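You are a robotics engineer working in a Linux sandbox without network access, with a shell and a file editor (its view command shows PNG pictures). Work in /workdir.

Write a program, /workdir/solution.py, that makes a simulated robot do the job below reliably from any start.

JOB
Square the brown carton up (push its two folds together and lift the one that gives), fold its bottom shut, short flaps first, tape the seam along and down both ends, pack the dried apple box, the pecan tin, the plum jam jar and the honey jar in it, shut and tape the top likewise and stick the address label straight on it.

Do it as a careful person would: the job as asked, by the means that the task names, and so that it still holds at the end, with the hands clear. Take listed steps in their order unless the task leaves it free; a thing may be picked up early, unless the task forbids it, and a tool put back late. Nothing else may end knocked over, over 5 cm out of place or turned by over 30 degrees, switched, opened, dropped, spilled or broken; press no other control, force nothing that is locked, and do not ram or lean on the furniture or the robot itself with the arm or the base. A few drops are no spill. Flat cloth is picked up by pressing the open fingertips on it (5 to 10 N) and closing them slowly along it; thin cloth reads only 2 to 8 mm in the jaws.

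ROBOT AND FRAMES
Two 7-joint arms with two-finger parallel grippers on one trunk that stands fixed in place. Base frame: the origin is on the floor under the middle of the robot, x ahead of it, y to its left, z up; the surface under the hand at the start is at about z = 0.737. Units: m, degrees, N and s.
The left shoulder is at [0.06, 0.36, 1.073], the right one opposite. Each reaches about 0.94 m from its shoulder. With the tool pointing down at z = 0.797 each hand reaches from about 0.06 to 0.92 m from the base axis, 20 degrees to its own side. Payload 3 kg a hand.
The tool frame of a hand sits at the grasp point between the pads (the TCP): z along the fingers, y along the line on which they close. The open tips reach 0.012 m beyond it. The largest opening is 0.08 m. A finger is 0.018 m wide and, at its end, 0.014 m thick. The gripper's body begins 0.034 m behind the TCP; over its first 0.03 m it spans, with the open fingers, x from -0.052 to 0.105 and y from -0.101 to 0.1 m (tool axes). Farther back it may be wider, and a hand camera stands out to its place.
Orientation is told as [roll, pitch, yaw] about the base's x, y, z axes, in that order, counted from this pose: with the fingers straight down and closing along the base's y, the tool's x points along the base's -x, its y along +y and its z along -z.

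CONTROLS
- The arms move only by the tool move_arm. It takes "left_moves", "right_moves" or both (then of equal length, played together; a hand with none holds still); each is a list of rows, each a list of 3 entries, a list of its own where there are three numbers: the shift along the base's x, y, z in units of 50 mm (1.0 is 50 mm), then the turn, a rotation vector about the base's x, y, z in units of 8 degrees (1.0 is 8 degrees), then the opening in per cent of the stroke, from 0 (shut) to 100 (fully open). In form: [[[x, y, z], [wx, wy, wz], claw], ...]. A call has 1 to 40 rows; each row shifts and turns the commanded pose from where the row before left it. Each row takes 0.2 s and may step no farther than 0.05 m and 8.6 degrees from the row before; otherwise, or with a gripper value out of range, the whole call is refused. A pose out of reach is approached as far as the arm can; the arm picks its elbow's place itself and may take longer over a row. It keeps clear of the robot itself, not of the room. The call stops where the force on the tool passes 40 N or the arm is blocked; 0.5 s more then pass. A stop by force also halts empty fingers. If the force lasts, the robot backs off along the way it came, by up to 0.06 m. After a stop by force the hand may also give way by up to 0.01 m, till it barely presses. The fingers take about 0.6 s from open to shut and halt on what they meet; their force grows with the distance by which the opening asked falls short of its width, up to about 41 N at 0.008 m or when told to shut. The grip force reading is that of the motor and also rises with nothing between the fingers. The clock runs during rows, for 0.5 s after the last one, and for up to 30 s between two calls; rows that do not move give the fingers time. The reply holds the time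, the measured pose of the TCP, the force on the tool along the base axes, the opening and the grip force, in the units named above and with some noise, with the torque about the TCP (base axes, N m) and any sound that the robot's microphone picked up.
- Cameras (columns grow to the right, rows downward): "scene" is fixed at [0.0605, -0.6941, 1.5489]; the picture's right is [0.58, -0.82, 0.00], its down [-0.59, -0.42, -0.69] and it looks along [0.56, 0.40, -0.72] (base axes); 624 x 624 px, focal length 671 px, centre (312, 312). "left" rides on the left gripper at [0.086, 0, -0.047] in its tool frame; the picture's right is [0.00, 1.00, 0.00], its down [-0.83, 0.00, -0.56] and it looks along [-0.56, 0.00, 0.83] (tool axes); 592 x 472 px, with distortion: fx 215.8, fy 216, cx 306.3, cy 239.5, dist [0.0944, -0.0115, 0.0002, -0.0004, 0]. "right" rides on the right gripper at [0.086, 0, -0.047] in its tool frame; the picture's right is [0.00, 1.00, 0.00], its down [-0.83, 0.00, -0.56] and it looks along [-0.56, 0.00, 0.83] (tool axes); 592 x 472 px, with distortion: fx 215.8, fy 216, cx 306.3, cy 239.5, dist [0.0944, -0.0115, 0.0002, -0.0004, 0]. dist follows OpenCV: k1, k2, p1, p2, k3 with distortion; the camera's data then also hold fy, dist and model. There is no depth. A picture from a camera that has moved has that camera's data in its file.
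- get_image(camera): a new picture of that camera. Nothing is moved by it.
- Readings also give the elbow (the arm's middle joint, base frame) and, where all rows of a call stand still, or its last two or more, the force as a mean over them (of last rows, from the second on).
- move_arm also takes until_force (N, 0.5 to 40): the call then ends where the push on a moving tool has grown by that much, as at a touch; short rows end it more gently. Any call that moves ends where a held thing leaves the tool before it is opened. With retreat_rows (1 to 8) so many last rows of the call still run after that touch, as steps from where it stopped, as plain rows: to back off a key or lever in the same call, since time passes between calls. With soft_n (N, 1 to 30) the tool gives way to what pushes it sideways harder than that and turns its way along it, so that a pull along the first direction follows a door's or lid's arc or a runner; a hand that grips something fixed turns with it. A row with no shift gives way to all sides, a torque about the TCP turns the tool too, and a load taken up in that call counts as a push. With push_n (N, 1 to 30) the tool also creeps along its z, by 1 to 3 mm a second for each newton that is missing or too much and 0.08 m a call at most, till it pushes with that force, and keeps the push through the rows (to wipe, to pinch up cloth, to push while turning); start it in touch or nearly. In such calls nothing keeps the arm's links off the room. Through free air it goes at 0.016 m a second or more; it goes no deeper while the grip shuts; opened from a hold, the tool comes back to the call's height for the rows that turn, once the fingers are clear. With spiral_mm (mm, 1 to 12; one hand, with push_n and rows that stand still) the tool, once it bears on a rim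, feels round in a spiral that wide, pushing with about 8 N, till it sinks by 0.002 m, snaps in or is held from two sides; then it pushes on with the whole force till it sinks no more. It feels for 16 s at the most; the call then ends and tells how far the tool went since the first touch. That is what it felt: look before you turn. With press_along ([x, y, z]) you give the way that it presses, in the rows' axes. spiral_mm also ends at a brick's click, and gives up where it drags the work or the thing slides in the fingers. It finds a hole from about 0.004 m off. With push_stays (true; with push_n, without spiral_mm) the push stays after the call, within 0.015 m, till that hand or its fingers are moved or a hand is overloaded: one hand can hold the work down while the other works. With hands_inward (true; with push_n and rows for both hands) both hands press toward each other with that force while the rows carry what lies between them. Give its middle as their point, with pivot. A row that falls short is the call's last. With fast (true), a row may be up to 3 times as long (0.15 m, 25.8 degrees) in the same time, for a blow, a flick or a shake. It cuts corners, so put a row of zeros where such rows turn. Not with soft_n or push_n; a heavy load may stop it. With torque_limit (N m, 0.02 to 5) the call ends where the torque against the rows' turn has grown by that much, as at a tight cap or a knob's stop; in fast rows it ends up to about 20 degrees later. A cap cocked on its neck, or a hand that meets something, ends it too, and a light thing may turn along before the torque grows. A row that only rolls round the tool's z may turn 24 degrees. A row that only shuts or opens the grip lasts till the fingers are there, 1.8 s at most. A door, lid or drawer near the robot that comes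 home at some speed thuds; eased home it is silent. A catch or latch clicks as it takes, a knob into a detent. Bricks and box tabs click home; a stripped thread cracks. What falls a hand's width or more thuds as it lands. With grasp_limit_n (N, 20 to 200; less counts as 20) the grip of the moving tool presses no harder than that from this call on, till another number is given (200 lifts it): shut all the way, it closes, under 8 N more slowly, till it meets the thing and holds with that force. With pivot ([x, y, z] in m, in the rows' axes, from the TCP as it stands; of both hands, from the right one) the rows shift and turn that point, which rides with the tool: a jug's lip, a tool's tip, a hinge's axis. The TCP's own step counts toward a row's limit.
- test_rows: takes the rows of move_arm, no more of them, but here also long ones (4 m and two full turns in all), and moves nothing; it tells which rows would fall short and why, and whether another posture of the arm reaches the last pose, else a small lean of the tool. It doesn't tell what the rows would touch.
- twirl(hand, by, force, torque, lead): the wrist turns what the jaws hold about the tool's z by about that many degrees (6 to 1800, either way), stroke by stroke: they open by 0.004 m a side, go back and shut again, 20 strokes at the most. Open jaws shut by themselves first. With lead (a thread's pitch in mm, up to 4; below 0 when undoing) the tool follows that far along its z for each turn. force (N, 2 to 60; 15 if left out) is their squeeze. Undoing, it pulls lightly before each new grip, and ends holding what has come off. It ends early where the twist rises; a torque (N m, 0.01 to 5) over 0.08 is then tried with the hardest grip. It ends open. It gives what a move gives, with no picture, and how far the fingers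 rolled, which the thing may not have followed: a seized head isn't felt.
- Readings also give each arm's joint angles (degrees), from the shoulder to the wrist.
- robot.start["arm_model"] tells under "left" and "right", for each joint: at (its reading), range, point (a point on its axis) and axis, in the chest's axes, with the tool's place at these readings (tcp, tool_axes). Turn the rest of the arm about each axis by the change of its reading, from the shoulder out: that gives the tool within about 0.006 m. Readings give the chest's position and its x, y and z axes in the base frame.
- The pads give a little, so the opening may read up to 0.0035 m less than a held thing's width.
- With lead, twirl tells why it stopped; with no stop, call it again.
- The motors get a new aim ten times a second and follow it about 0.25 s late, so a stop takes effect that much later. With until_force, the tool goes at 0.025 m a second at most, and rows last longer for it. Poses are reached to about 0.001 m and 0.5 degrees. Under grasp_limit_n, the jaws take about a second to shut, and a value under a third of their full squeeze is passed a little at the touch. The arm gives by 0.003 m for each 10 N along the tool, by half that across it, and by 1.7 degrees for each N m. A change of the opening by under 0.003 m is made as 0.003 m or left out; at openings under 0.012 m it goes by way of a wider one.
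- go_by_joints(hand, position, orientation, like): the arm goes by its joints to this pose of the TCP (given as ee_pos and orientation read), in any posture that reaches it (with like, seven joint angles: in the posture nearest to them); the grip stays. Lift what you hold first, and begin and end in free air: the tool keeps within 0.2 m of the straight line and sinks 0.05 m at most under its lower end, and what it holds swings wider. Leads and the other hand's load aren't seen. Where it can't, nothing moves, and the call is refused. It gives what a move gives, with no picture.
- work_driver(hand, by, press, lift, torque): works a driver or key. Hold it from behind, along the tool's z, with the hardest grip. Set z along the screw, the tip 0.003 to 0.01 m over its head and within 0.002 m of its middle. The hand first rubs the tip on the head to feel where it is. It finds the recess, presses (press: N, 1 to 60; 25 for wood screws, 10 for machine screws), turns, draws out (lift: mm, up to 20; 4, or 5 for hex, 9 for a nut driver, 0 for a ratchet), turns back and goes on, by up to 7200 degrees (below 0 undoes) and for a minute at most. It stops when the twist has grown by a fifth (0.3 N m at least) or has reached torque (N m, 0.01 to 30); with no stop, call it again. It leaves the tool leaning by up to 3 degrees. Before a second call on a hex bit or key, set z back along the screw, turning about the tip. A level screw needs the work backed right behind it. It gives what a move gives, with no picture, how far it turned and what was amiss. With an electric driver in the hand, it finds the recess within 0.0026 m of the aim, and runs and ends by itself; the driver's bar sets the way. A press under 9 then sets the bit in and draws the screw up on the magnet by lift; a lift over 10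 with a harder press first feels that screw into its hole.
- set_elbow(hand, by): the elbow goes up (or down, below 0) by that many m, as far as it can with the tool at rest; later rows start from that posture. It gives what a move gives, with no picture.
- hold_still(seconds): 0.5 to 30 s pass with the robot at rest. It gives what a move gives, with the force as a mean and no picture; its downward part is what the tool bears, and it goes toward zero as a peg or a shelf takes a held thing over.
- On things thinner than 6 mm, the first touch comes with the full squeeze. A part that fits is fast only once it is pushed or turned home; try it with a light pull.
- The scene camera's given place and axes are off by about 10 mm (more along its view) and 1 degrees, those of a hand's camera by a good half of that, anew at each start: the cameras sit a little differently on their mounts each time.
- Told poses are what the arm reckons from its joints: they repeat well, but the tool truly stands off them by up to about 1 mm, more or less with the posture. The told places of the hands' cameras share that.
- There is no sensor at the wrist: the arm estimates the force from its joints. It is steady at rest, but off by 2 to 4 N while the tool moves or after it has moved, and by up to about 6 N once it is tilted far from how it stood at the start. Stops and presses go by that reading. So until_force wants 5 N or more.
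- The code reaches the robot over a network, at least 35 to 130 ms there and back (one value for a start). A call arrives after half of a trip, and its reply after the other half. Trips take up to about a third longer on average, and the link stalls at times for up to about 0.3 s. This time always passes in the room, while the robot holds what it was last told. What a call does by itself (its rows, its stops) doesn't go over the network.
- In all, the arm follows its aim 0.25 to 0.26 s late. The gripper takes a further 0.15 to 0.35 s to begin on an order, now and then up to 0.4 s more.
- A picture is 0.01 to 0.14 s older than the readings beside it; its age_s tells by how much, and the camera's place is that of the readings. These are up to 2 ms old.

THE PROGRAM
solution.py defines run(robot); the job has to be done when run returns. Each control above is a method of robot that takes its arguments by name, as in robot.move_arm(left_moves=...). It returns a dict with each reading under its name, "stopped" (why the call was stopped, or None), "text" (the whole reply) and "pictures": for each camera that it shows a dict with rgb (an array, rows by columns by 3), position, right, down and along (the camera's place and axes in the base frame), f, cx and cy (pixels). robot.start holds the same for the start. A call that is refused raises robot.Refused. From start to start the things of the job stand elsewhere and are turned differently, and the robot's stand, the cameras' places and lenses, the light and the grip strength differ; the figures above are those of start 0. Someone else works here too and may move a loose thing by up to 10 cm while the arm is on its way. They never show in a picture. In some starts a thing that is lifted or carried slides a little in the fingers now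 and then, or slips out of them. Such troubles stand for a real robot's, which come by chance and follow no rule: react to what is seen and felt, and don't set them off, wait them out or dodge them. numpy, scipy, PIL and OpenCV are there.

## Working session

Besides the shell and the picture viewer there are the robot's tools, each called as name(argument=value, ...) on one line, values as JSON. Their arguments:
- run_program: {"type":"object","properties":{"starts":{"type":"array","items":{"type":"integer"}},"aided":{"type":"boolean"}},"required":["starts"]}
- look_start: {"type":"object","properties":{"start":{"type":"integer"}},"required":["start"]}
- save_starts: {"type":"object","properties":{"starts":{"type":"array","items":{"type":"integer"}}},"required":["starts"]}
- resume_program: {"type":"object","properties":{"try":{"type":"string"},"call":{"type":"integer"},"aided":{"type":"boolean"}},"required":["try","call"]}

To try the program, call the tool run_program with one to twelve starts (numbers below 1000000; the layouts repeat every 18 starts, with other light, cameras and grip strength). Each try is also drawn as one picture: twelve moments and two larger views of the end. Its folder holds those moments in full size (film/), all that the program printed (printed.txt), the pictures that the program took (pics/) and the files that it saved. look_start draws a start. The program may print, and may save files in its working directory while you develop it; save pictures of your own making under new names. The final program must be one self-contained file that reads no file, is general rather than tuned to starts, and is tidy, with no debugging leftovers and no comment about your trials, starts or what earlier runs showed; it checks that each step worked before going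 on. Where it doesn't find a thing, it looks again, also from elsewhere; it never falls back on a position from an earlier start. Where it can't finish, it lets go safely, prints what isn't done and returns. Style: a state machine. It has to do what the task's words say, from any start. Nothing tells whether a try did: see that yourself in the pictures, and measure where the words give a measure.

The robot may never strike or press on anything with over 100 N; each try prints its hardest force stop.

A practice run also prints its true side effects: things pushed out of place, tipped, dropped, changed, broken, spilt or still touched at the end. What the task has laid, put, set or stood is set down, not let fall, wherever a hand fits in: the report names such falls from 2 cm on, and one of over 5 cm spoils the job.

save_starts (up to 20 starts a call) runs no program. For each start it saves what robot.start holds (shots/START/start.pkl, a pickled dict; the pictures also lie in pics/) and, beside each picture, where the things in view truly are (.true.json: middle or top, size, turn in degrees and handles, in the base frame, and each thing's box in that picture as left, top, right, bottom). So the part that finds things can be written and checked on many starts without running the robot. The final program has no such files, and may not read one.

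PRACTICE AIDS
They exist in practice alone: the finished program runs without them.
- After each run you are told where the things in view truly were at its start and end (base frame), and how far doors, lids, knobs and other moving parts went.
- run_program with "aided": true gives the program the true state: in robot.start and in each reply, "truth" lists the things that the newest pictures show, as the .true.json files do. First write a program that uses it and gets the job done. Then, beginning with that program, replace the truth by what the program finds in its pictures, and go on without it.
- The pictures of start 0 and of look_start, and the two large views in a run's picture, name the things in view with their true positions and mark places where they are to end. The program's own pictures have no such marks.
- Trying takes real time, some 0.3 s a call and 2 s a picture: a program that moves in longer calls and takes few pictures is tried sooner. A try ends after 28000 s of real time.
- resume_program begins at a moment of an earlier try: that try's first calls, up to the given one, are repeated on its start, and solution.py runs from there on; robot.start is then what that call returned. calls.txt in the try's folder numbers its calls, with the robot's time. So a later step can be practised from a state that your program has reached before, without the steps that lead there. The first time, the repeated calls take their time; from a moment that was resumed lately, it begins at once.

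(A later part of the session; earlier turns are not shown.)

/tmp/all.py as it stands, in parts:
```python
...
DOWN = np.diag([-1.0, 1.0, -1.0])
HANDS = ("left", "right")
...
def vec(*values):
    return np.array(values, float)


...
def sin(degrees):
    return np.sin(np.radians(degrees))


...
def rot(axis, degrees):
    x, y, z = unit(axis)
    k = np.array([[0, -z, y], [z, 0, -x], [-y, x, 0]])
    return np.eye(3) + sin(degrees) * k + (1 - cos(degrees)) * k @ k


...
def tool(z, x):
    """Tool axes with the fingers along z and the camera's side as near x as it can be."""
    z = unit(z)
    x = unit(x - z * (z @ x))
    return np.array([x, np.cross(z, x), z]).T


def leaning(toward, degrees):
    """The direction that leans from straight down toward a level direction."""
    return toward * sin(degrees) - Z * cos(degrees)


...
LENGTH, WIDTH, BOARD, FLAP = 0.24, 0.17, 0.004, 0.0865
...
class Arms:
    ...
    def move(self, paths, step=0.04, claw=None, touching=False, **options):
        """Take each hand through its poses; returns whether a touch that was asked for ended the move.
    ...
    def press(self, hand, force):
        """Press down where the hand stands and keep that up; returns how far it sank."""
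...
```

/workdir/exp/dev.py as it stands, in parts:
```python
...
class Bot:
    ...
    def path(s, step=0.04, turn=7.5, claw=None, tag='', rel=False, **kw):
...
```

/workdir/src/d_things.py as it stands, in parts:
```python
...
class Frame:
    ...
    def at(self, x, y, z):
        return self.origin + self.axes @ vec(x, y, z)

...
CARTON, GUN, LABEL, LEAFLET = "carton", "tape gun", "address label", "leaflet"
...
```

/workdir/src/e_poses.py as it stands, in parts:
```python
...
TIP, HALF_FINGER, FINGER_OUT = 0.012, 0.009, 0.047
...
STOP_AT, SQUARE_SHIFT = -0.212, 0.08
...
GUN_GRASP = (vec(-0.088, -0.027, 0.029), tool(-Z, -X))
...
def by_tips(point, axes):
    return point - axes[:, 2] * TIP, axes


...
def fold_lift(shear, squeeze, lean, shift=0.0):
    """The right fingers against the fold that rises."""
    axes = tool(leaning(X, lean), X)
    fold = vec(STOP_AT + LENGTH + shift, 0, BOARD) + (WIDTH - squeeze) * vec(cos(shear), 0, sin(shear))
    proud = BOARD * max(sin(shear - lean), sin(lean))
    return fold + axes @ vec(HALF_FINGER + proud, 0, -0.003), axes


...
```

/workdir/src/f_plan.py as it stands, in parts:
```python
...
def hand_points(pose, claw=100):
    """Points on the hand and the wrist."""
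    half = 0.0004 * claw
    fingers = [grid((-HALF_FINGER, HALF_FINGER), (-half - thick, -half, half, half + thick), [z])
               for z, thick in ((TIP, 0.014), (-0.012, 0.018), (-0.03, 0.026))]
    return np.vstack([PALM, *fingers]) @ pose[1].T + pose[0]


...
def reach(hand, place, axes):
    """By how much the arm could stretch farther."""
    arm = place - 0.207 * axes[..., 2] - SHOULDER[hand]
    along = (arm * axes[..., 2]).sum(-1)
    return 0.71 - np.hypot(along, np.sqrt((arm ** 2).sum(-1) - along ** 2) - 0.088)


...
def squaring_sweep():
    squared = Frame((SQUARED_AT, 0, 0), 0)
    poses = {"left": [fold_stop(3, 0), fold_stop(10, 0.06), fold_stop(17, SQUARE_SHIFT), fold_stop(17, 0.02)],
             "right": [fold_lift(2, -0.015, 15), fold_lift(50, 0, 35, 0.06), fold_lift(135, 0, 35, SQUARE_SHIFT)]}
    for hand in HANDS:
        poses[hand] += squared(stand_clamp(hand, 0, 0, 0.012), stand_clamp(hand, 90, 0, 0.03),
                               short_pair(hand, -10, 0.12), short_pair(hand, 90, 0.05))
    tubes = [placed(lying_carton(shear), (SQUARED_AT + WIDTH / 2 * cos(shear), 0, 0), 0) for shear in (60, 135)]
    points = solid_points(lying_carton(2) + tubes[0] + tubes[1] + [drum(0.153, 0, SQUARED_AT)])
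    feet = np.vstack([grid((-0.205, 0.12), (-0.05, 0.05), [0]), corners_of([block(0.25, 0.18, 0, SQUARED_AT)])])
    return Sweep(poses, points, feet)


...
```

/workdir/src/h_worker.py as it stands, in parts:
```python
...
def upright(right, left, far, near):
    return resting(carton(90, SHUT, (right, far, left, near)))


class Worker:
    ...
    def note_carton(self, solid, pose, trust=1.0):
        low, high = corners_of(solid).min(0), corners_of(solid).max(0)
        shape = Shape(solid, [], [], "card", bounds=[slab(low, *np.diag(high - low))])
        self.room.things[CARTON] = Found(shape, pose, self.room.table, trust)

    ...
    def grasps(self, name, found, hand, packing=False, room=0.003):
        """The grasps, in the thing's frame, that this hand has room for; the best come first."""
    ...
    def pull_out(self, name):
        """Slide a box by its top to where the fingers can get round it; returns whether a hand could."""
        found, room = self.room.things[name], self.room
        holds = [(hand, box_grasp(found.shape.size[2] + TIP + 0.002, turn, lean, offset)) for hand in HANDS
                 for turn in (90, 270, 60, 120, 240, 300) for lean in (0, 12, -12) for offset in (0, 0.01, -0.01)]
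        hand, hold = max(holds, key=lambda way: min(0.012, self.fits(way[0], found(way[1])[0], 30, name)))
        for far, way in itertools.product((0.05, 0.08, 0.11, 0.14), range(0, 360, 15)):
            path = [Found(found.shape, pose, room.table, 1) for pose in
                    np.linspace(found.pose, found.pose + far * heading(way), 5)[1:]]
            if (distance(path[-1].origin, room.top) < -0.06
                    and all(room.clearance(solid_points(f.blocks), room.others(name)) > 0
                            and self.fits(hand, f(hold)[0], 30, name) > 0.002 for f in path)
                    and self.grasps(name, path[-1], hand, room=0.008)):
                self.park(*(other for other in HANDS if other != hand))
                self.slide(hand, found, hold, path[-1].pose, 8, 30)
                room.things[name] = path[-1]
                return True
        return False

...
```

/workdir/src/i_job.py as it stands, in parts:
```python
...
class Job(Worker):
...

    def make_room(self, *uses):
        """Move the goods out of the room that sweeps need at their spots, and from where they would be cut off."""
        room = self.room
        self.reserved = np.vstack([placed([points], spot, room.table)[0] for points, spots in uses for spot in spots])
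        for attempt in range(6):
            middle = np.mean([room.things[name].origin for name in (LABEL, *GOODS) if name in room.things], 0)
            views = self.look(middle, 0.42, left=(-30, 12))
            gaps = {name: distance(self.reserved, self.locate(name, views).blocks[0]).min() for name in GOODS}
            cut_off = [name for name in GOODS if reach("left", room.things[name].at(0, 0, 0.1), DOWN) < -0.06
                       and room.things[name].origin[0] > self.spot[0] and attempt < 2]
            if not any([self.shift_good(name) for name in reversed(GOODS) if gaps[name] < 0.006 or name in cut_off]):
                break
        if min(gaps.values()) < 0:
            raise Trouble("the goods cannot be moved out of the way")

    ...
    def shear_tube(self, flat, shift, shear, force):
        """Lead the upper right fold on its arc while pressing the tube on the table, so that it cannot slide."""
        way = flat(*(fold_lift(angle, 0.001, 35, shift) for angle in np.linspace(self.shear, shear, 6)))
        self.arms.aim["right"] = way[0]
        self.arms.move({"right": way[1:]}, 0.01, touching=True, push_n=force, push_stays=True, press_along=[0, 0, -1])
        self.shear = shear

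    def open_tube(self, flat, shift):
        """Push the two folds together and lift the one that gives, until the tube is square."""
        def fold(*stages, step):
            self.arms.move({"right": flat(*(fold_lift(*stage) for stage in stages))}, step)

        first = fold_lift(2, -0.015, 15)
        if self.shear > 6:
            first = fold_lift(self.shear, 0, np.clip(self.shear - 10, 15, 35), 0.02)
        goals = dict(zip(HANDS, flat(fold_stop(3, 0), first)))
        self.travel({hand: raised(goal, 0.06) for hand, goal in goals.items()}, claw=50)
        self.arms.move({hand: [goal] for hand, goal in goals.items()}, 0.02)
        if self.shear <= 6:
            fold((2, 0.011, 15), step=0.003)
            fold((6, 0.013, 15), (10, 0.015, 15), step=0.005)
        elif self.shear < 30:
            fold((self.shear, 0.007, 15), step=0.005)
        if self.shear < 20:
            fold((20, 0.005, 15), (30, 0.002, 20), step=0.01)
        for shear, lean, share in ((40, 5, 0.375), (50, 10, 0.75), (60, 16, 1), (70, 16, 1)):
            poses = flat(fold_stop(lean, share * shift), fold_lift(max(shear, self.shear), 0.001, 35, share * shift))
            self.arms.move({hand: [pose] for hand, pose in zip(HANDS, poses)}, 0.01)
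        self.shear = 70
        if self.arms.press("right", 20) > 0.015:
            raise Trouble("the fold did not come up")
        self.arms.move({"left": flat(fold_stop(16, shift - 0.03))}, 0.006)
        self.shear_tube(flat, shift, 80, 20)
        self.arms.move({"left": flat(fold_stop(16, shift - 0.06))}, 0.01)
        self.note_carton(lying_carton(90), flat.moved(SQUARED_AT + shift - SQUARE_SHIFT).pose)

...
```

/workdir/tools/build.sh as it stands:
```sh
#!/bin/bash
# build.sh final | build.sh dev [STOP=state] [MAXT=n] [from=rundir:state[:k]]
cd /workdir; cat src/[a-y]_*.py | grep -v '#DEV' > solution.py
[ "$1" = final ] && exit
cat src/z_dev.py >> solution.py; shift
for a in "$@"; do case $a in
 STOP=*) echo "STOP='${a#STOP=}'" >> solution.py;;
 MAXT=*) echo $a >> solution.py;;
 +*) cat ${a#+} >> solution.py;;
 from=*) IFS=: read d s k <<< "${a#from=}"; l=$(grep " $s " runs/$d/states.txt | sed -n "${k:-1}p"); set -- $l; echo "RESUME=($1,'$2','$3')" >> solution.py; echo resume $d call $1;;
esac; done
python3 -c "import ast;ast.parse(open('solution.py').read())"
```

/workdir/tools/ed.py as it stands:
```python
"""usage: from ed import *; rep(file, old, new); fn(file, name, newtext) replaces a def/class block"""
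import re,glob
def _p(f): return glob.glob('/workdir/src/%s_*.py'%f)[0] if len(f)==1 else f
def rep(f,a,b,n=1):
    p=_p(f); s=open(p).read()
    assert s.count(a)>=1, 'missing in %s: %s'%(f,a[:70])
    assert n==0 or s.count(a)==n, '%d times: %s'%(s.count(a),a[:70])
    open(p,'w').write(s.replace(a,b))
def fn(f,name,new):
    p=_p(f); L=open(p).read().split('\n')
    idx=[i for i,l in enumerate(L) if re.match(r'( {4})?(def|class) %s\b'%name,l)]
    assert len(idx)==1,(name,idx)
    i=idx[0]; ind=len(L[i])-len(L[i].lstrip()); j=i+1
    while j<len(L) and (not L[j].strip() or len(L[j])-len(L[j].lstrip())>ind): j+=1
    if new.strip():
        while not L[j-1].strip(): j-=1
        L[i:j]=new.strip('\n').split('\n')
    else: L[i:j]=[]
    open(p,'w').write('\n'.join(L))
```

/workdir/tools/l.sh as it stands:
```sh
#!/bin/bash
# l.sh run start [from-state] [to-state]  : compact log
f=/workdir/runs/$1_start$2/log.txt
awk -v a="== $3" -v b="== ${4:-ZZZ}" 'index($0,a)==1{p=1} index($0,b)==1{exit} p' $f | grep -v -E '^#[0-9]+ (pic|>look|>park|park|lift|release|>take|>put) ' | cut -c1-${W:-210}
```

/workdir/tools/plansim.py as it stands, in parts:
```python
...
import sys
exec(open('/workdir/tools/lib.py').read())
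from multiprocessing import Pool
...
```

run_program(starts=[3,15], aided=true)

```text
start 3: the program ran to its end; ended at 162 s after 79 calls; force stops 0; side effects: none; picture: runs/049_start3/film.png
truly, at the start (base frame, m): brown carton middle [0.637, -0.069, 0.748], turned -83.0 degrees; dried apple box middle [0.531, 0.323, 0.764], turned 49.0 degrees; brown carton inside top [0.593, -0.075, 0.835], turned -83.0 degrees; pecan tin middle [0.662, 0.188, 0.762], turned 19.0 degrees; plum jam jar middle [0.628, 0.27, 0.775], turned 92.0 degrees; honey jar middle [0.555, 0.163, 0.775], turned 120.0 degrees; address label middle [0.788, 0.193, 0.822], turned -109.0 degrees; brown carton back bottom flap middle [0.565, -0.25, 0.758], turned to 0.0 degrees (shut 90.0, open 0.0); brown carton front bottom flap middle [0.544, -0.081, 0.748], turned to 0.0 degrees (shut 90.0, open 0.0); brown carton left bottom flap middle [0.543, -0.046, 0.755], turned to 0.0 degrees (shut 90.0, open 0.0); brown carton back wall middle [0.658, -0.238, 0.758], turned to 178.0 degrees (shut 90.0, open 0.0); brown carton left wall middle [0.633, -0.035, 0.755], turned to 2.0 degrees (shut 90.0, open 0.0); brown carton back top flap middle [0.752, -0.226, 0.758], turned to 0.0 degrees (shut 90.0, open 0.0); brown carton front top flap middle [0.73, -0.058, 0.748], turned to 0.0 degrees (shut 90.0, open 0.0); brown carton left top flap middle [0.722, -0.023, 0.755], turned to 0.0 degrees (shut 90.0, open 0.0); label feeder middle [0.812, 0.184, 0.784], turned -109.0 degrees
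truly, at the end (base frame, m): brown carton middle [0.625, -0.067, 0.748], turned -79.0 degrees; dried apple box middle [0.531, 0.323, 0.764], turned 49.0 degrees; brown carton inside top [0.581, -0.075, 0.835], turned -79.0 degrees; pecan tin middle [0.737, 0.361, 0.762], turned -26.0 degrees; plum jam jar middle [0.628, 0.27, 0.775], turned 92.0 degrees; address label middle [0.788, 0.193, 0.822], turned -109.0 degrees; brown carton back wall middle [0.657, -0.232, 0.775], turned to 172.4 degrees (shut 90.0, open 0.0); brown carton left wall middle [0.618, -0.031, 0.763], turned to 7.6 degrees (shut 90.0, open 0.0); brown carton back top flap middle [0.749, -0.214, 0.775], turned to 0.0 degrees (shut 90.0, open 0.0); brown carton front top flap middle [0.717, -0.049, 0.748], turned to 0.0 degrees (shut 90.0, open 0.0); brown carton back bottom flap middle [0.565, -0.25, 0.775], turned to 0.0 degrees (shut 90.0, open 0.0); brown carton front bottom flap middle [0.533, -0.085, 0.748], turned to 0.0 degrees (shut 90.0, open 0.0); brown carton left top flap middle [0.706, -0.014, 0.763], turned to 0.3 degrees (shut 90.0, open 0.0); brown carton left bottom flap middle [0.53, -0.049, 0.763], turned to 0.3 degrees (shut 90.0, open 0.0); red tape gun middle [0.676, -0.516, 0.776], turned 21.0 degrees; leaflet middle [1.024, -0.142, 0.879], turned -97.0 degrees
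truly, parts that move: brown carton back bottom flap turns from 90 (shut) to 0 (open) degrees: 0 at the start, 0 to 0 on the way, 0 at the end; brown carton front bottom flap turns from 90 (shut) to 0 (open) degrees: 0 at the start, 0 to 0 on the way, 0 at the end; brown carton left bottom flap turns from 90 (shut) to 0 (open) degrees: 0 at the start, 0 to 0.3 on the way, 0.3 at the end; brown carton back wall turns from 90 (shut) to 0 (open) degrees: 178 at the start, 109.4 to 178 on the way, 172.4 at the end; brown carton left wall turns from 90 (shut) to 0 (open) degrees: 2 at the start, 2 to 70.6 on the way, 7.6 at the end; brown carton back top flap turns from 90 (shut) to 0 (open) degrees: 0 at the start, 0 to 0 on the way, 0 at the end; brown carton front top flap turns from 90 (shut) to 0 (open) degrees: 0 at the start, 0 to 0.1 on the way, 0 at the end; brown carton left top flap turns from 90 (shut) to 0 (open) degrees: 0 at the start, 0 to 0.3 on the way, 0.3 at the end

start 15: the program ran to its end; ended at 435 s after 219 calls; force stops 0; side effects: pp carton back is still touched; picture: runs/049_start15/film.png
truly, at the start (base frame, m): brown carton middle [0.733, -0.28, 0.743], turned -114.0 degrees; dried apple box middle [0.571, 0.111, 0.758], turned -20.0 degrees; brown carton inside top [0.692, -0.261, 0.829], turned -114.0 degrees; pecan tin middle [0.714, 0.053, 0.756], turned -134.0 degrees; plum jam jar middle [0.881, -0.159, 0.769], turned -37.0 degrees; honey jar middle [0.576, -0.004, 0.769], turned -103.0 degrees; address label middle [0.837, 0.005, 0.816], turned -79.0 degrees; brown carton back bottom flap middle [0.577, -0.396, 0.752], turned to 0.0 degrees (shut 90.0, open 0.0); brown carton right bottom flap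 middle [0.566, -0.429, 0.746], turned to -0.0 degrees (shut 90.0, open 0.0); brown carton back wall middle [0.662, -0.434, 0.752], turned to 178.0 degrees (shut 90.0, open 0.0); brown carton right wall middle [0.648, -0.467, 0.746], turned to 2.0 degrees (shut 90.0, open 0.0); brown carton front bottom flap middle [0.647, -0.241, 0.743], turned to 0.0 degrees (shut 90.0, open 0.0); brown carton left bottom flap middle [0.665, -0.21, 0.75], turned to 0.0 degrees (shut 90.0, open 0.0); brown carton back top flap middle [0.748, -0.473, 0.752], turned to 0.0 degrees (shut 90.0, open 0.0); label feeder middle [0.862, 0.01, 0.778], turned -79.0 degrees; brown carton left wall middle [0.747, -0.248, 0.75], turned to 2.0 degrees (shut 90.0, open 0.0)
truly, at the end (base frame, m): dried apple box middle [0.571, 0.111, 0.758], turned -20.0 degrees; brown carton inside top [0.578, -0.163, 0.829], turned -94.0 degrees; pecan tin middle [0.72, 0.101, 0.756], turned -178.0 degrees; plum jam jar middle [0.8, -0.5, 0.769], turned -81.0 degrees; honey jar middle [0.762, 0.18, 0.769], turned -103.0 degrees; address label middle [0.837, 0.005, 0.816], turned -79.0 degrees; brown carton back wall middle [0.61, -0.336, 0.752], turned to 178.0 degrees (shut 90.0, open 0.0); brown carton right wall middle [0.608, -0.371, 0.746], turned to 2.0 degrees (shut 90.0, open 0.0); brown carton back top flap middle [0.704, -0.342, 0.752], turned to 0.0 degrees (shut 90.0, open 0.0); brown carton back bottom flap middle [0.517, -0.329, 0.752], turned to 0.0 degrees (shut 90.0, open 0.0); brown carton right top flap middle [0.698, -0.377, 0.746], turned to 0.0 degrees (shut 90.0, open 0.0); brown carton right bottom flap middle [0.518, -0.365, 0.746], turned to 0.0 degrees (shut 90.0, open 0.0); brown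 carton front top flap middle [0.716, -0.173, 0.743], turned to 0.0 degrees (shut 90.0, open 0.0); brown carton left wall middle [0.624, -0.131, 0.75], turned to 2.0 degrees (shut 90.0, open 0.0); brown carton front bottom flap middle [0.528, -0.16, 0.743], turned to 0.0 degrees (shut 90.0, open 0.0); brown carton left top flap middle [0.714, -0.137, 0.749], turned to 0.2 degrees (shut 90.0, open 0.0)
truly, parts that move: brown carton back bottom flap turns from 90 (shut) to 0 (open) degrees: 0 at the start, 0 to 0 on the way, 0 at the end; brown carton right bottom flap turns from 90 (shut) to 0 (open) degrees: -0 at the start, -0 to -0 on the way, 0 at the end; brown carton back wall turns from 90 (shut) to 0 (open) degrees: 178 at the start, 108.7 to 178 on the way, 178 at the end; brown carton right wall turns from 90 (shut) to 0 (open) degrees: 2 at the start, 2 to 71.3 on the way, 2 at the end; brown carton front bottom flap turns from 90 (shut) to 0 (open) degrees: 0 at the start, 0 to 0 on the way, 0 at the end; brown carton left bottom flap turns from 90 (shut) to 0 (open) degrees: 0 at the start, 0 to 0.2 on the way, 0.2 at the end; brown carton back top flap turns from 90 (shut) to 0 (open) degrees: 0 at the start, 0 to 0 on the way, 0 at the end; brown carton left wall turns from 90 (shut) to 0 (open) degrees: 2 at the start, 2 to 71.3 on the way, 2 at the end
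```

```bash
cd /workdir && tools/l.sh 049 3 square; echo;  tools/l.sh 049 15 square; tools/l.sh 049 15 lay_out square | grep -E '^(==|#[0-9]+ (put|slide))|see carton' | cut -c1-90
```

```text
== square @61 t126 real122
   see carton 0.647,-0.154,-82.822 [2.1] trust 0.92 err -0,-0 yaw 0.2 | lw2
#65 >open_tube L 620,66,821 F-0,-0,-1 w40 | R 675,-374,822 F1,-3,0 w40 lw2 c637,-69,748 y-83 t0 
#66 open_tube L 620,65,761 F0,-0,-1 w40 | R 676,-374,763 F1,1,1 w40 lw2 c637,-69,748 y-83 t0 
#67 fold R 672,-352,762 F1,-10,1 w40 e4 lw2 c636,-58,750 y-83 t1 
#68 fold R 672,-347,783 F4,-20,-0 w40 e5 lw8 c635,-54,749 y-83 t1 
#69 fold R 670,-330,842 F1,-9,2 w40 e5 lw30 c636,-57,750 y-83 t1 
#70 open_tube L 624,36,761 F-1,11,-4 w40 | R 672,-347,869 F3,-10,5 w40 M0.1,0.5,-0.2 lw40 c640,-93,750 y-83 t1 
#71 open_tube L 627,8,762 F-1,10,-3 w40 | R 673,-355,890 F0,-9,8 w40 lw51 c644,-122,751 y-83 t1 
#72 open_tube L 629,-11,763 F0,8,-3 w40 | R 673,-351,907 F2,-10,10 w40 M0.3,0.6,-0.3 lw61 c646,-142,753 y-83 t2 
#73 open_tube L 630,-9,762 F-0,12,-2 w40 M-0.6,-0.1,-0.1 | R 669,-327,919 F2,-12,12 w40 M0.1,0.4,-0.2 lw70 c647,-142,752 y-83 t2 
#74 open_tube R 669,-328,919 F1,-16,20 w40 lw70 c647,-142,752 y-83 t2 
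#75 open_tube L 625,15,764 F-0,2,-1 w40 e5 lw60 c643,-118,748 y-83 t0 
#76 shear_tube R 666,-301,919 F-0,-16,28 w40 M0.1,0.5,-0.1 e8 lw69 c643,-117,748 y-83 t0 
#77 open_tube L 621,48,761 F0,3,-2 w40 lw58 c639,-84,748 y-83 t0 
#79 shear_tube R 645,-148,792 F-1,-0,-0 w40 e88 lw7 c625,-67,748 y-79 t0 
TROUBLE square the right hand did not get where it was sent
END square t162 real167

== square @200 t393 real370
   see carton 0.615,-0.286,-98.577 [1.9] trust 0.68 err 1,1 | lw2
#204 >open_tube L 647,-66,816 F-0,1,-1 w40 | R 581,-504,817 F1,-2,-1 w40 lw2  
#205 open_tube L 647,-67,756 F1,0,0 w40 | R 582,-505,758 F1,-0,2 w40 lw2  
#206 fold R 585,-485,756 F1,-11,1 w40 e5 lw2  
#207 fold R 585,-477,777 F-2,-21,-1 w40 e4 lw8  
#208 fold R 589,-462,837 F2,-12,2 w40 M0.2,0.3,-0.3 e4 lw30  
#209 open_tube L 644,-95,756 F2,12,-3 w40 | R 586,-478,864 F-0,-9,6 w40 lw40  
#210 open_tube L 639,-124,757 F2,15,-2 w40 | R 584,-487,884 F2,-10,10 w40 lw51  
#211 open_tube L 636,-143,756 F2,13,-1 w40 | R 585,-483,901 F0,-10,11 w40 lw61  
#212 open_tube L 637,-142,757 F3,15,-2 w40 M-0.9,0.1,0.1 | R 589,-458,913 F-0,-13,12 w40 lw71  
#213 open_tube R 589,-459,913 F-2,-15,19 w40 lw71  
#214 open_tube L 637,-120,758 F-1,2,2 w40 e7 lw62  
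#215 shear_tube R 593,-432,914 F-6,-18,28 w40 e7 lw70  
#216 open_tube L 644,-86,755 F0,2,-1 w40 lw59  
#219 shear_tube R 617,-280,769 F-2,-9,17 w40 e106 lw2  
TROUBLE square the right hand did not get where it was sent
END square t435 real421
== lay_out @24 t48 real46
   see carton 0.698,-0.356,-114.560 [] trust 0.91 err 0,2 | lw2
#38 put L 761,181,788 F0,0,2 w50 lw2 c733,-280,743 y-114 t0 
#40 put L 760,180,857 F-0,-0,1 w71 lw2 c733,-280,743 y-114 t0 
#49 put R 900,-420,788 F-1,-0,-1 w50 lw2 c733,-280,743 y-114 t0 
#51 put R 864,-400,842 F-0,2,0 w70 lw2 c733,-280,743 y-114 t0 
#61 put L 702,100,764 F1,-2,3 w54 M-0.0,0.4,0.2 lw2 c733,-280,743 y-114 t0 
#63 put L 669,99,824 F2,0,0 w70 lw2 c733,-280,743 y-114 t0 
#85 put R 861,-500,787 F1,0,-0 w50 lw2 c733,-280,743 y-114 t0 
#87 put R 842,-496,855 F-1,-0,0 w70 lw2 c733,-280,743 y-114 t0 
#98 slide R 704,-342,768 F1,-1,2 w80 lw2 c733,-280,743 y-114 t0 
#99 slide R 705,-342,766 F-1,-3,12 w80 M-0.3,0.5,-0.0 lw2 c733,-280,743 y-114 t0 
#100 slide R 622,-282,766 F6,-5,11 w80 e5 lw2 c651,-221,743 y-104 t0 
== lay_out @101 t214 real201
   see carton 0.630,-0.303,-104.283 [] trust 0.78 err 1,1 | lw2
#120 put R 800,-500,788 F0,-2,2 w50  c650,-221,743 y-104 t0 
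#122 put R 783,-496,854 F2,-1,0 w70  c650,-221,743 y-104 t0 
#138 put R 800,-500,788 F0,-2,3 w50  c650,-221,743 y-104 t0 
#140 put R 800,-500,857 F0,-2,0 w71  c650,-221,743 y-104 t0 
#150 slide R 634,-288,768 F1,-2,0 w80 lw2 c650,-221,743 y-104 t0 
#151 slide R 635,-288,766 F-3,-3,12 w80 lw2 c650,-221,743 y-104 t0 
#152 slide R 614,-270,766 F5,-4,11 w80 e4 lw2 c627,-203,743 y-98 t0 
== lay_out @153 t309 real294
   see carton 0.614,-0.286,-98.608 [] trust 0.66 err 1,1 | lw2
#172 put R 799,-500,786 F1,0,1 w50  c626,-203,743 y-98 t0 
#174 put R 800,-500,857 F2,-1,1 w70  c626,-203,743 y-98 t0 
#190 put R 800,-500,787 F1,-2,-1 w50  c626,-203,743 y-98 t0 
#192 put R 800,-500,857 F2,-1,1 w70  c626,-203,743 y-98 t0 
```

```bash
cd /workdir
cat > /tmp/e.py <<'E'
import sys; sys.path.insert(0,'/workdir/tools')
from ed import *
fn('e','fold_stop','''
def fold_stop(lean, shift, shear=0, rise=0.0):
    """The left fingers as a stop at the fold that stays on the table, or some way up the wall that rises from it."""
    axes = tool(leaning(X, lean), -X)
    point = vec(STOP_AT + shift, 0, 0.002 + 0.016 * sin(lean))
    if rise:
        point = vec(STOP_AT + shift, 0, BOARD) + rot(Y, -shear) @ vec(rise, 0, BOARD)
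    return by_tips(point + axes[:, 0] * HALF_FINGER, axes)
''')
rep('f','fold_stop(17, SQUARE_SHIFT), fold_stop(17, 0.02)]','fold_stop(20, SQUARE_SHIFT, 60, 0.014),\n                      fold_stop(42, 0.06, 85, 0.056)]')
rep('i','''        for shear, lean, share in ((40, 5, 0.375), (50, 10, 0.75), (60, 16, 1), (70, 16, 1)):
            poses = flat(fold_stop(lean, share * shift), fold_lift(max(shear, self.shear), 0.001, 35, share * shift))
''','''        for shear, lean, share, rise in ((40, 5, 0.375, 0), (50, 10, 0.75, 0), (60, 20, 1, 0.014),
                                         (70, 32, 1, 0.04), (85, 42, 1, 0.056)):
            shear = max(shear, self.shear)
            poses = flat(fold_stop(lean, share * shift, shear, rise), fold_lift(shear, 0.001, 35, share * shift))
''')
rep('i','self.shear = 70\n','self.shear = 85\n')
rep('i','''        self.arms.move({"left": flat(fold_stop(16, shift - 0.03))}, 0.006)
        self.shear_tube(flat, shift, 80, 20)
        self.arms.move({"left": flat(fold_stop(16, shift - 0.06))}, 0.01)
''','''        self.arms.move({"left": flat(fold_stop(42, shift - 0.02, 85, 0.056), fold_stop(42, shift - 0.05, 85, 0.15))}, 0.015)
''')
rep('i','if self.arms.press("right", 20) > 0.015','if self.arms.press("right", 18) > 0.015')
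rep('i','''        for attempt in range(6):''','''        for _ in range(6):''')
rep('i','''            cut_off = [name for name in GOODS if reach("left", room.things[name].at(0, 0, 0.1), DOWN) < -0.06
                       and room.things[name].origin[0] > self.spot[0] and attempt < 2]
''','')
rep('i','or name in cut_off]','or self.cut_off(name)]')
rep('i','''    def make_room(''','''    def cut_off(self, name):
        """Whether the carton on the work spot would keep both hands from a thing that one can take now."""
        carton, found = self.carton, self.room.things[name]
        self.note_carton(upright(-52, 0, 0, 0), self.spot)
        later = any(self.grasps(name, found, hand) for hand in HANDS)
        self.room.things[CARTON] = carton
        return not later and any(self.grasps(name, found, hand) for hand in HANDS)

    def make_room(''')
rep('i','''        room = self.room
        self.reserved = np.vstack(''','''        room = self.room
        uses += (hand_points(GUN_GRASP), [room.things[GUN].pose]),
        self.reserved = np.vstack(''')
E
python3 /tmp/e.py && tools/build.sh dev STOP=splay MAXT=0 from=049_start3:square
```

```text
resume 049_start3 call 61
```

resume_program(try="049_start3", call=61, aided=true)

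```text
start 3: the program ran to its end; ended at 370 s after 104 calls; force stops 0; side effects: pp gun is still touched; picture: runs/050_start3/film.png
truly, at the start (base frame, m): brown carton middle [0.637, -0.069, 0.748], turned -83.0 degrees; dried apple box middle [0.531, 0.323, 0.764], turned 49.0 degrees; brown carton inside top [0.593, -0.075, 0.835], turned -83.0 degrees; pecan tin middle [0.662, 0.188, 0.762], turned 19.0 degrees; plum jam jar middle [0.628, 0.27, 0.775], turned 92.0 degrees; honey jar middle [0.555, 0.163, 0.775], turned 120.0 degrees; address label middle [0.788, 0.193, 0.822], turned -109.0 degrees; brown carton back bottom flap middle [0.565, -0.25, 0.758], turned to 0.0 degrees (shut 90.0, open 0.0); brown carton front bottom flap middle [0.544, -0.081, 0.748], turned to 0.0 degrees (shut 90.0, open 0.0); brown carton left bottom flap middle [0.543, -0.046, 0.755], turned to 0.0 degrees (shut 90.0, open 0.0); brown carton back wall middle [0.658, -0.238, 0.758], turned to 178.0 degrees (shut 90.0, open 0.0); brown carton left wall middle [0.633, -0.035, 0.755], turned to 2.0 degrees (shut 90.0, open 0.0); brown carton back top flap middle [0.752, -0.226, 0.758], turned to 0.0 degrees (shut 90.0, open 0.0); brown carton front top flap middle [0.73, -0.058, 0.748], turned to 0.0 degrees (shut 90.0, open 0.0); brown carton left top flap middle [0.722, -0.023, 0.755], turned to 0.0 degrees (shut 90.0, open 0.0); label feeder middle [0.812, 0.184, 0.784], turned -109.0 degrees
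truly, at the end (base frame, m): brown carton middle [0.95, 0.092, 0.182], turned -19.0 degrees; dried apple box middle [0.531, 0.323, 0.764], turned 49.0 degrees; pecan tin middle [0.737, 0.361, 0.762], turned -26.0 degrees; plum jam jar middle [0.628, 0.27, 0.775], turned 92.0 degrees; honey jar middle [0.521, 0.159, 0.775], turned 119.0 degrees; address label middle [0.788, 0.193, 0.822], turned -109.0 degrees; red tape gun middle [0.714, -0.189, 1.068], turned 167.0 degrees; label feeder middle [0.812, 0.184, 0.784], turned -109.0 degrees; leaflet middle [1.024, -0.142, 0.879], turned -97.0 degrees
truly, parts that move: brown carton back bottom flap turns from 90 (shut) to 0 (open) degrees: 0 at the start, 0 to 90.3 on the way, 90.3 at the end; brown carton front bottom flap turns from 90 (shut) to 0 (open) degrees: 0 at the start, -0.1 to 90.3 on the way, 90.3 at the end; brown carton left bottom flap turns from 90 (shut) to 0 (open) degrees: 0 at the start, 0 to 147 on the way, 90 at the end; brown carton back wall turns from 90 (shut) to 0 (open) degrees: 178 at the start, 45 to 178 on the way, 92.3 at the end; brown carton left wall turns from 90 (shut) to 0 (open) degrees: 2 at the start, 2 to 135 on the way, 87.7 at the end; brown carton back top flap turns from 90 (shut) to 0 (open) degrees: 0 at the start, 0 to 2.3 on the way, 1.7 at the end; brown carton front top flap turns from 90 (shut) to 0 (open) degrees: 0 at the start, -0.6 to 2 on the way, 2 at the end; brown carton left top flap turns from 90 (shut) to 0 (open) degrees: 0 at the start, 0 to 0 on the way, -0 at the end
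```

```bash
cd /workdir && tools/l.sh 050 3 square | sed -n '8,200p'
```

```text
#70 open_tube L 623,37,760 F-1,10,-2 w40 | R 672,-346,869 F1,-9,4 w40 lw40 c639,-92,750 y-83 t1 
#71 open_tube L 628,8,762 F-2,9,-2 w40 | R 673,-356,890 F1,-8,6 w40 lw51 c644,-122,751 y-83 t1 
#72 open_tube L 629,-13,773 F-0,10,-2 w40 | R 672,-352,908 F1,-7,11 w40 lw64 c646,-143,758 y-83 t4 
#73 open_tube L 631,-17,797 F-0,11,-3 w40 | R 669,-325,920 F-1,-9,17 w40 lw81 c647,-146,771 y-83 t11 
#74 open_tube L 628,-16,808 F0,-0,-6 w40 e7 | R 664,-280,929 F-1,-2,16 w40 M0.3,0.3,-0.1 e3 lw100 c647,-147,776 y-83 t13 
#75 open_tube R 664,-280,929 F-2,-2,20 w40 M0.4,0.4,-0.1 lw100 c647,-147,776 y-83 t13 
#76 open_tube L 624,33,904 F1,-3,-2 w40 lw86 c646,-137,748 y-83 t0 
#79 shear_tube R 647,-148,871 F3,-2,2 w40 e10 lw132 c643,-122,748 y-83 t0 
#80 square L 371,500,1100 F-1,-1,-1 w40 | R 647,-148,865 F-0,-3,14 w40 M0.5,0.2,-0.1 lw135 c644,-123,748 y-83 t0 
#81 square R 666,-312,922 F-0,-1,1 w40 e5 lw73 c644,-124,748 y-83 t0 
== square @82 t174 real137
   see carton 0.646,-0.147,-82.467 [73.4] trust 0.83 err -1,1 yaw 0.5 | lw73
#86 >square R 666,-306,950 F-0,-1,2 w40 lw73 c644,-124,748 y-83 t0 
#87 square R 666,-298,923 F1,-1,1 w40 lw73 c644,-124,748 y-83 t0 
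#88 square R 666,-299,911 F-3,-6,20 w40 M0.6,0.3,-0.1 e12 lw76 c644,-124,748 y-83 t0 
#90 shear_tube R 646,-133,865 F2,-7,20 w40 M0.6,0.4,-0.2 e15 lw135 c644,-109,748 y-83 t0 
#91 square L 371,500,1100 F0,-2,0 w80 | R 646,-134,865 F3,-5,15 w40 M0.5,0.4,-0.3 lw135 c644,-109,748 y-83 t0 
#92 square R 664,-294,921 F2,1,1 w40 e6  c643,-109,748 y-83 t0 
== square @93 t203 real159
   see carton 0.643,-0.111,-82.650 [88.5] trust 0.86 err -1,0 yaw 0.3 | lw88
== stand @96 t208 real163
#97 >approach L 610,58,954 F-2,-1,-4 w28 | R 654,-282,954 F-0,-3,-6 w28 M0.5,-0.1,0.3 lw88 c643,-109,748 y-83 t0 
#98 turn_in_clamp L 614,34,894 F-2,-2,-3 w28 | R 652,-259,894 F0,-1,-4 w28 M0.4,-0.2,0.4 lw88 c643,-109,748 y-83 t0 
#99 turn_in_clamp L 616,22,893 F-1,-1,-2 w28 | R 651,-248,894 F1,-3,-5 w28 M0.5,-0.1,0.3 lw88 c643,-109,748 y-83 t0 
#100 turn_in_clamp L 617,21,893 F-4,8,-1 w28 | R 650,-248,894 F2,-11,-4 w28 M0.6,-0.1,0.4  c644,-112,748 y-83 t0 
#101 turn_in_clamp L 684,31,901 F-2,8,-3 w28 | R 718,-241,902 F-0,-11,-4 w28 M0.4,-0.1,0.3  c557,-124,885 y-83 t89 
#102 turn_in_clamp L 685,31,897 F-3,9,3 w28 | R 718,-241,897 F0,-10,-0 w28 M0.4,0.1,0.4  c557,-124,883 y-83 t90 
#103 turn_in_clamp L 679,47,894 F-0,-2,-4 w28 e6 | R 719,-254,894 F-2,-1,-3 w28 M0.4,-0.2,0.1 e7  c557,-124,883 y-83 t90 
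#104 turn_in_clamp L 677,72,965 F0,-2,-3 w28 | R 723,-280,964 F0,-3,-6 w28 M0.7,0.0,0.2  c557,-124,883 y-83 t90 
== fold_bottom_short @104 t226 real178
   see carton 0.645,-0.112,-82.674 [-0.5  2.4  0.1 90.4] trust 0.62 err 2,0 yaw 0.3 | 
#108 >approach L 646,88,1057 F0,-0,-1 w80 | R 696,-304,1058 F-0,2,0 w80  c557,-124,883 y-83 t90 
#109 fold_bottom_short L 646,78,999 F1,-1,-0 w80 | R 695,-297,998 F-0,-2,1 w80  c557,-124,883 y-83 t90 
#110 fold_bottom_short L 656,7,921 F-0,-0,4 w80 | R 686,-225,921 F2,-1,5 w80 lbf113 rbf113 c557,-124,883 y-83 t90 
#111 fold_bottom_short L 653,26,903 F2,-6,0 w80 e3 | R 688,-244,903 F1,2,1 w80 e4 lbf146 rbf146 c557,-124,883 y-83 t90 
#112 fold_bottom_short L 652,27,903 F1,-5,0 w80 | R 688,-244,903 F1,2,1 w80 lbf147 rbf146 c557,-124,883 y-83 t90 
#113 fold_bottom_short L 652,48,1062 F0,-1,-3 w80 e3 | R 691,-266,1063 F1,-2,-2 w80 e3  c558,-124,883 y-83 t90 
== turn @113 t259 real211
   see carton 0.646,-0.113,-82.655 [-1.6  1.8 87.1 90.2] trust 0.70 err 2,-0 yaw 0.3 | 
#118 >approach R 560,-124,1057 F1,-1,1 w32  c558,-124,883 y-83 t90 
#119 turn R 559,-125,1008 F1,-2,1 w32  c558,-124,883 y-83 t90 
#120 turn R 559,-125,1008 F1,-2,1 w3  c560,-124,883 y-83 t90 
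#121 turn R 613,-266,1008 F-0,-3,2 w3 lw87 c611,-267,883 y-5 t90 
#122 turn R 613,-266,1008 F-0,-2,1 w32 lw87 c611,-267,883 y-5 t90 
== turn @123 t279 real233
   see carton 0.622,-0.180,-5.189 [-0.6  0.9 87.  88. ] trust 0.79 err -0,0 yaw -0.2 | lw87
== fold_bottom_long @126 t284 real238
#127 >approach L 636,-24,1046 F0,-2,-2 w80 | R 608,-336,1045 F-0,-2,-2 w80 lw87 c611,-267,883 y-5 t90 
#128 fold_bottom_long L 633,-64,1008 F0,-1,-2 w80 | R 611,-297,1008 F0,-3,-1 w80 M0.2,-0.2,0.4 lw87 c611,-267,883 y-5 t90 
#129 fold_bottom_long L 631,-89,1011 F1,2,-2 w80 | R 614,-272,1011 F1,-6,-3 w80 M0.5,-0.1,0.3 bbf8 fbf8 lw87 c611,-267,883 y-5 t90 
#130 fold_bottom_long L 628,-103,1008 F1,4,-0 w80 | R 615,-258,1009 F-2,-7,-1 w80 bbf19 fbf19 lw87 c611,-267,883 y-5 t90 
#131 fold_bottom_long L 628,-116,1003 F0,4,-2 w80 | R 617,-245,1002 F-1,-10,-2 w80 M0.6,-0.3,0.4 bbf29 fbf30 lw87 c611,-268,883 y-5 t90 
#132 fold_bottom_long L 628,-126,997 F2,5,0 w79 | R 617,-235,996 F0,-8,-0 w80 M0.1,-0.2,0.4 bbf39 fbf39 lw87 c610,-267,883 y-6 t90 
#133 fold_bottom_long L 626,-127,953 F1,-0,5 w80 e5 | R 616,-234,953 F-2,-1,7 w80 e4 bbf85 btf2 fbf85 lw87 c610,-265,883 y-6 t90 
#134 set_long_flaps L 628,-124,950 F-0,-1,10 w80 | R 617,-235,949 F0,-2,12 w80 btf2 lw87 c610,-265,883 y-6 t90 
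#135 set_long_flaps L 627,-125,950 F-0,-1,10 w80 | R 617,-235,949 F0,-2,12 w80 btf2 lw87 c610,-265,883 y-6 t90 
#136 set_long_flaps L 636,-23,1039 F-1,-2,-3 w80 e7 | R 607,-338,1040 F-1,-2,-2 w80 e6 bbf53 fbf53 lw87 c610,-266,883 y-6 t90 
== tape_bottom @136 t312 real264
   see carton 0.620,-0.179,-5.995 [53.7 52.4] trust 0.80 err -2,1 yaw 0.0 | bbf53 fbf53 lw87
   see tape gun 0.707,-0.494,20.622 trust 0.77 shape0 err 0,0 -0.4
   see tape gun 0.705,-0.494,20.490 trust 0.75 shape0 err -1,0 -0.5
#145 take R 633,-550,775 F-0,-0,1 w48 bbf53 fbf53 lw87 c610,-266,883 y-6 t90 
#146 take R 632,-550,775 F-2,-0,3 w22 bbf53 fbf53 lw87 c610,-266,883 y-6 t90 
#147 take R 632,-551,805 F1,0,-7 w22 M-0.4,0.5,-0.0 bbf53 fbf53 lw87 c610,-266,883 y-6 t90 
#148 >approach R 847,-204,1220 F0,-4,-7 w22 M0.4,-0.2,0.6 bbf53 fbf53 lw87 c610,-266,883 y-6 t90 
#150 >approach L 570,-175,1022 F-0,-2,-1 w80 bbf53 fbf53 lw87 c610,-266,883 y-6 t90 
#151 hold L 571,-174,956 F0,-2,7 w79 e4 bbf83 fbf84 lw87 c610,-266,883 y-6 t90 
#152 hold L 570,-176,950 F-3,0,24 w79 e6 lw87 c610,-268,883 y-6 t90 
#153 lay_tape R 851,-204,1065 F-0,-2,-7 w22 M0.4,-0.3,0.4 ftf2 lw87 c610,-268,883 y-6 t90 
#154 lay_tape R 844,-202,1065 F-1,-4,-5 w22 M0.1,-0.3,0.5 ftf2 lw87 c610,-268,883 y-6 t90 
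#155 lay_tape R 831,-202,1066 F5,-3,-7 w22 M0.2,-1.3,0.3 ftf2 lw87 c610,-268,883 y-6 t90 !! heard: rip
#156 lay_tape R 830,-202,1114 F5,-3,-7 w22 M0.2,-1.2,0.2 ftf2 lw87 c610,-268,883 y-6 t90 !! heard: rip
#157 lay_tape R 814,-200,1128 F10,-5,0 w23 M0.4,-1.6,0.5 e6 ftf2 lw87 c610,-268,883 y-6 t90 !! heard: rip
#158 lay_tape R 709,-189,1132 F13,-4,-4 w34 M0.4,-2.5,0.5 e5 ftf2 lw87 c610,-268,883 y-6 t90 
#159 lay_tape L 571,-172,971 F0,-1,-1 w80 e16  c569,-88,365 y-71 t84 !! heard: snap, thud
#160 lay_tape L 586,-25,1006 F-0,-2,-3 w80  c950,92,182 y-19 t180 !! heard: thud
#161 >approach L 628,-109,1019 F-0,-2,-2 w80  c950,92,182 y-19 t180 
#162 hold L 627,-110,950 F0,-2,-2 w80  c950,92,182 y-19 t180 
#163 hold L 628,-110,908 F-0,-2,-2 w80 e43  c950,92,182 y-19 t180 
#164 hold L 627,-109,864 F-1,-2,-2 w80 e44  c950,92,182 y-19 t180 
#165 hold L 628,-110,821 F0,-2,-3 w80 e43  c950,92,182 y-19 t180 
TROUBLE tape_bottom the left hand found nothing to press on
END tape_bottom t370 real340
```

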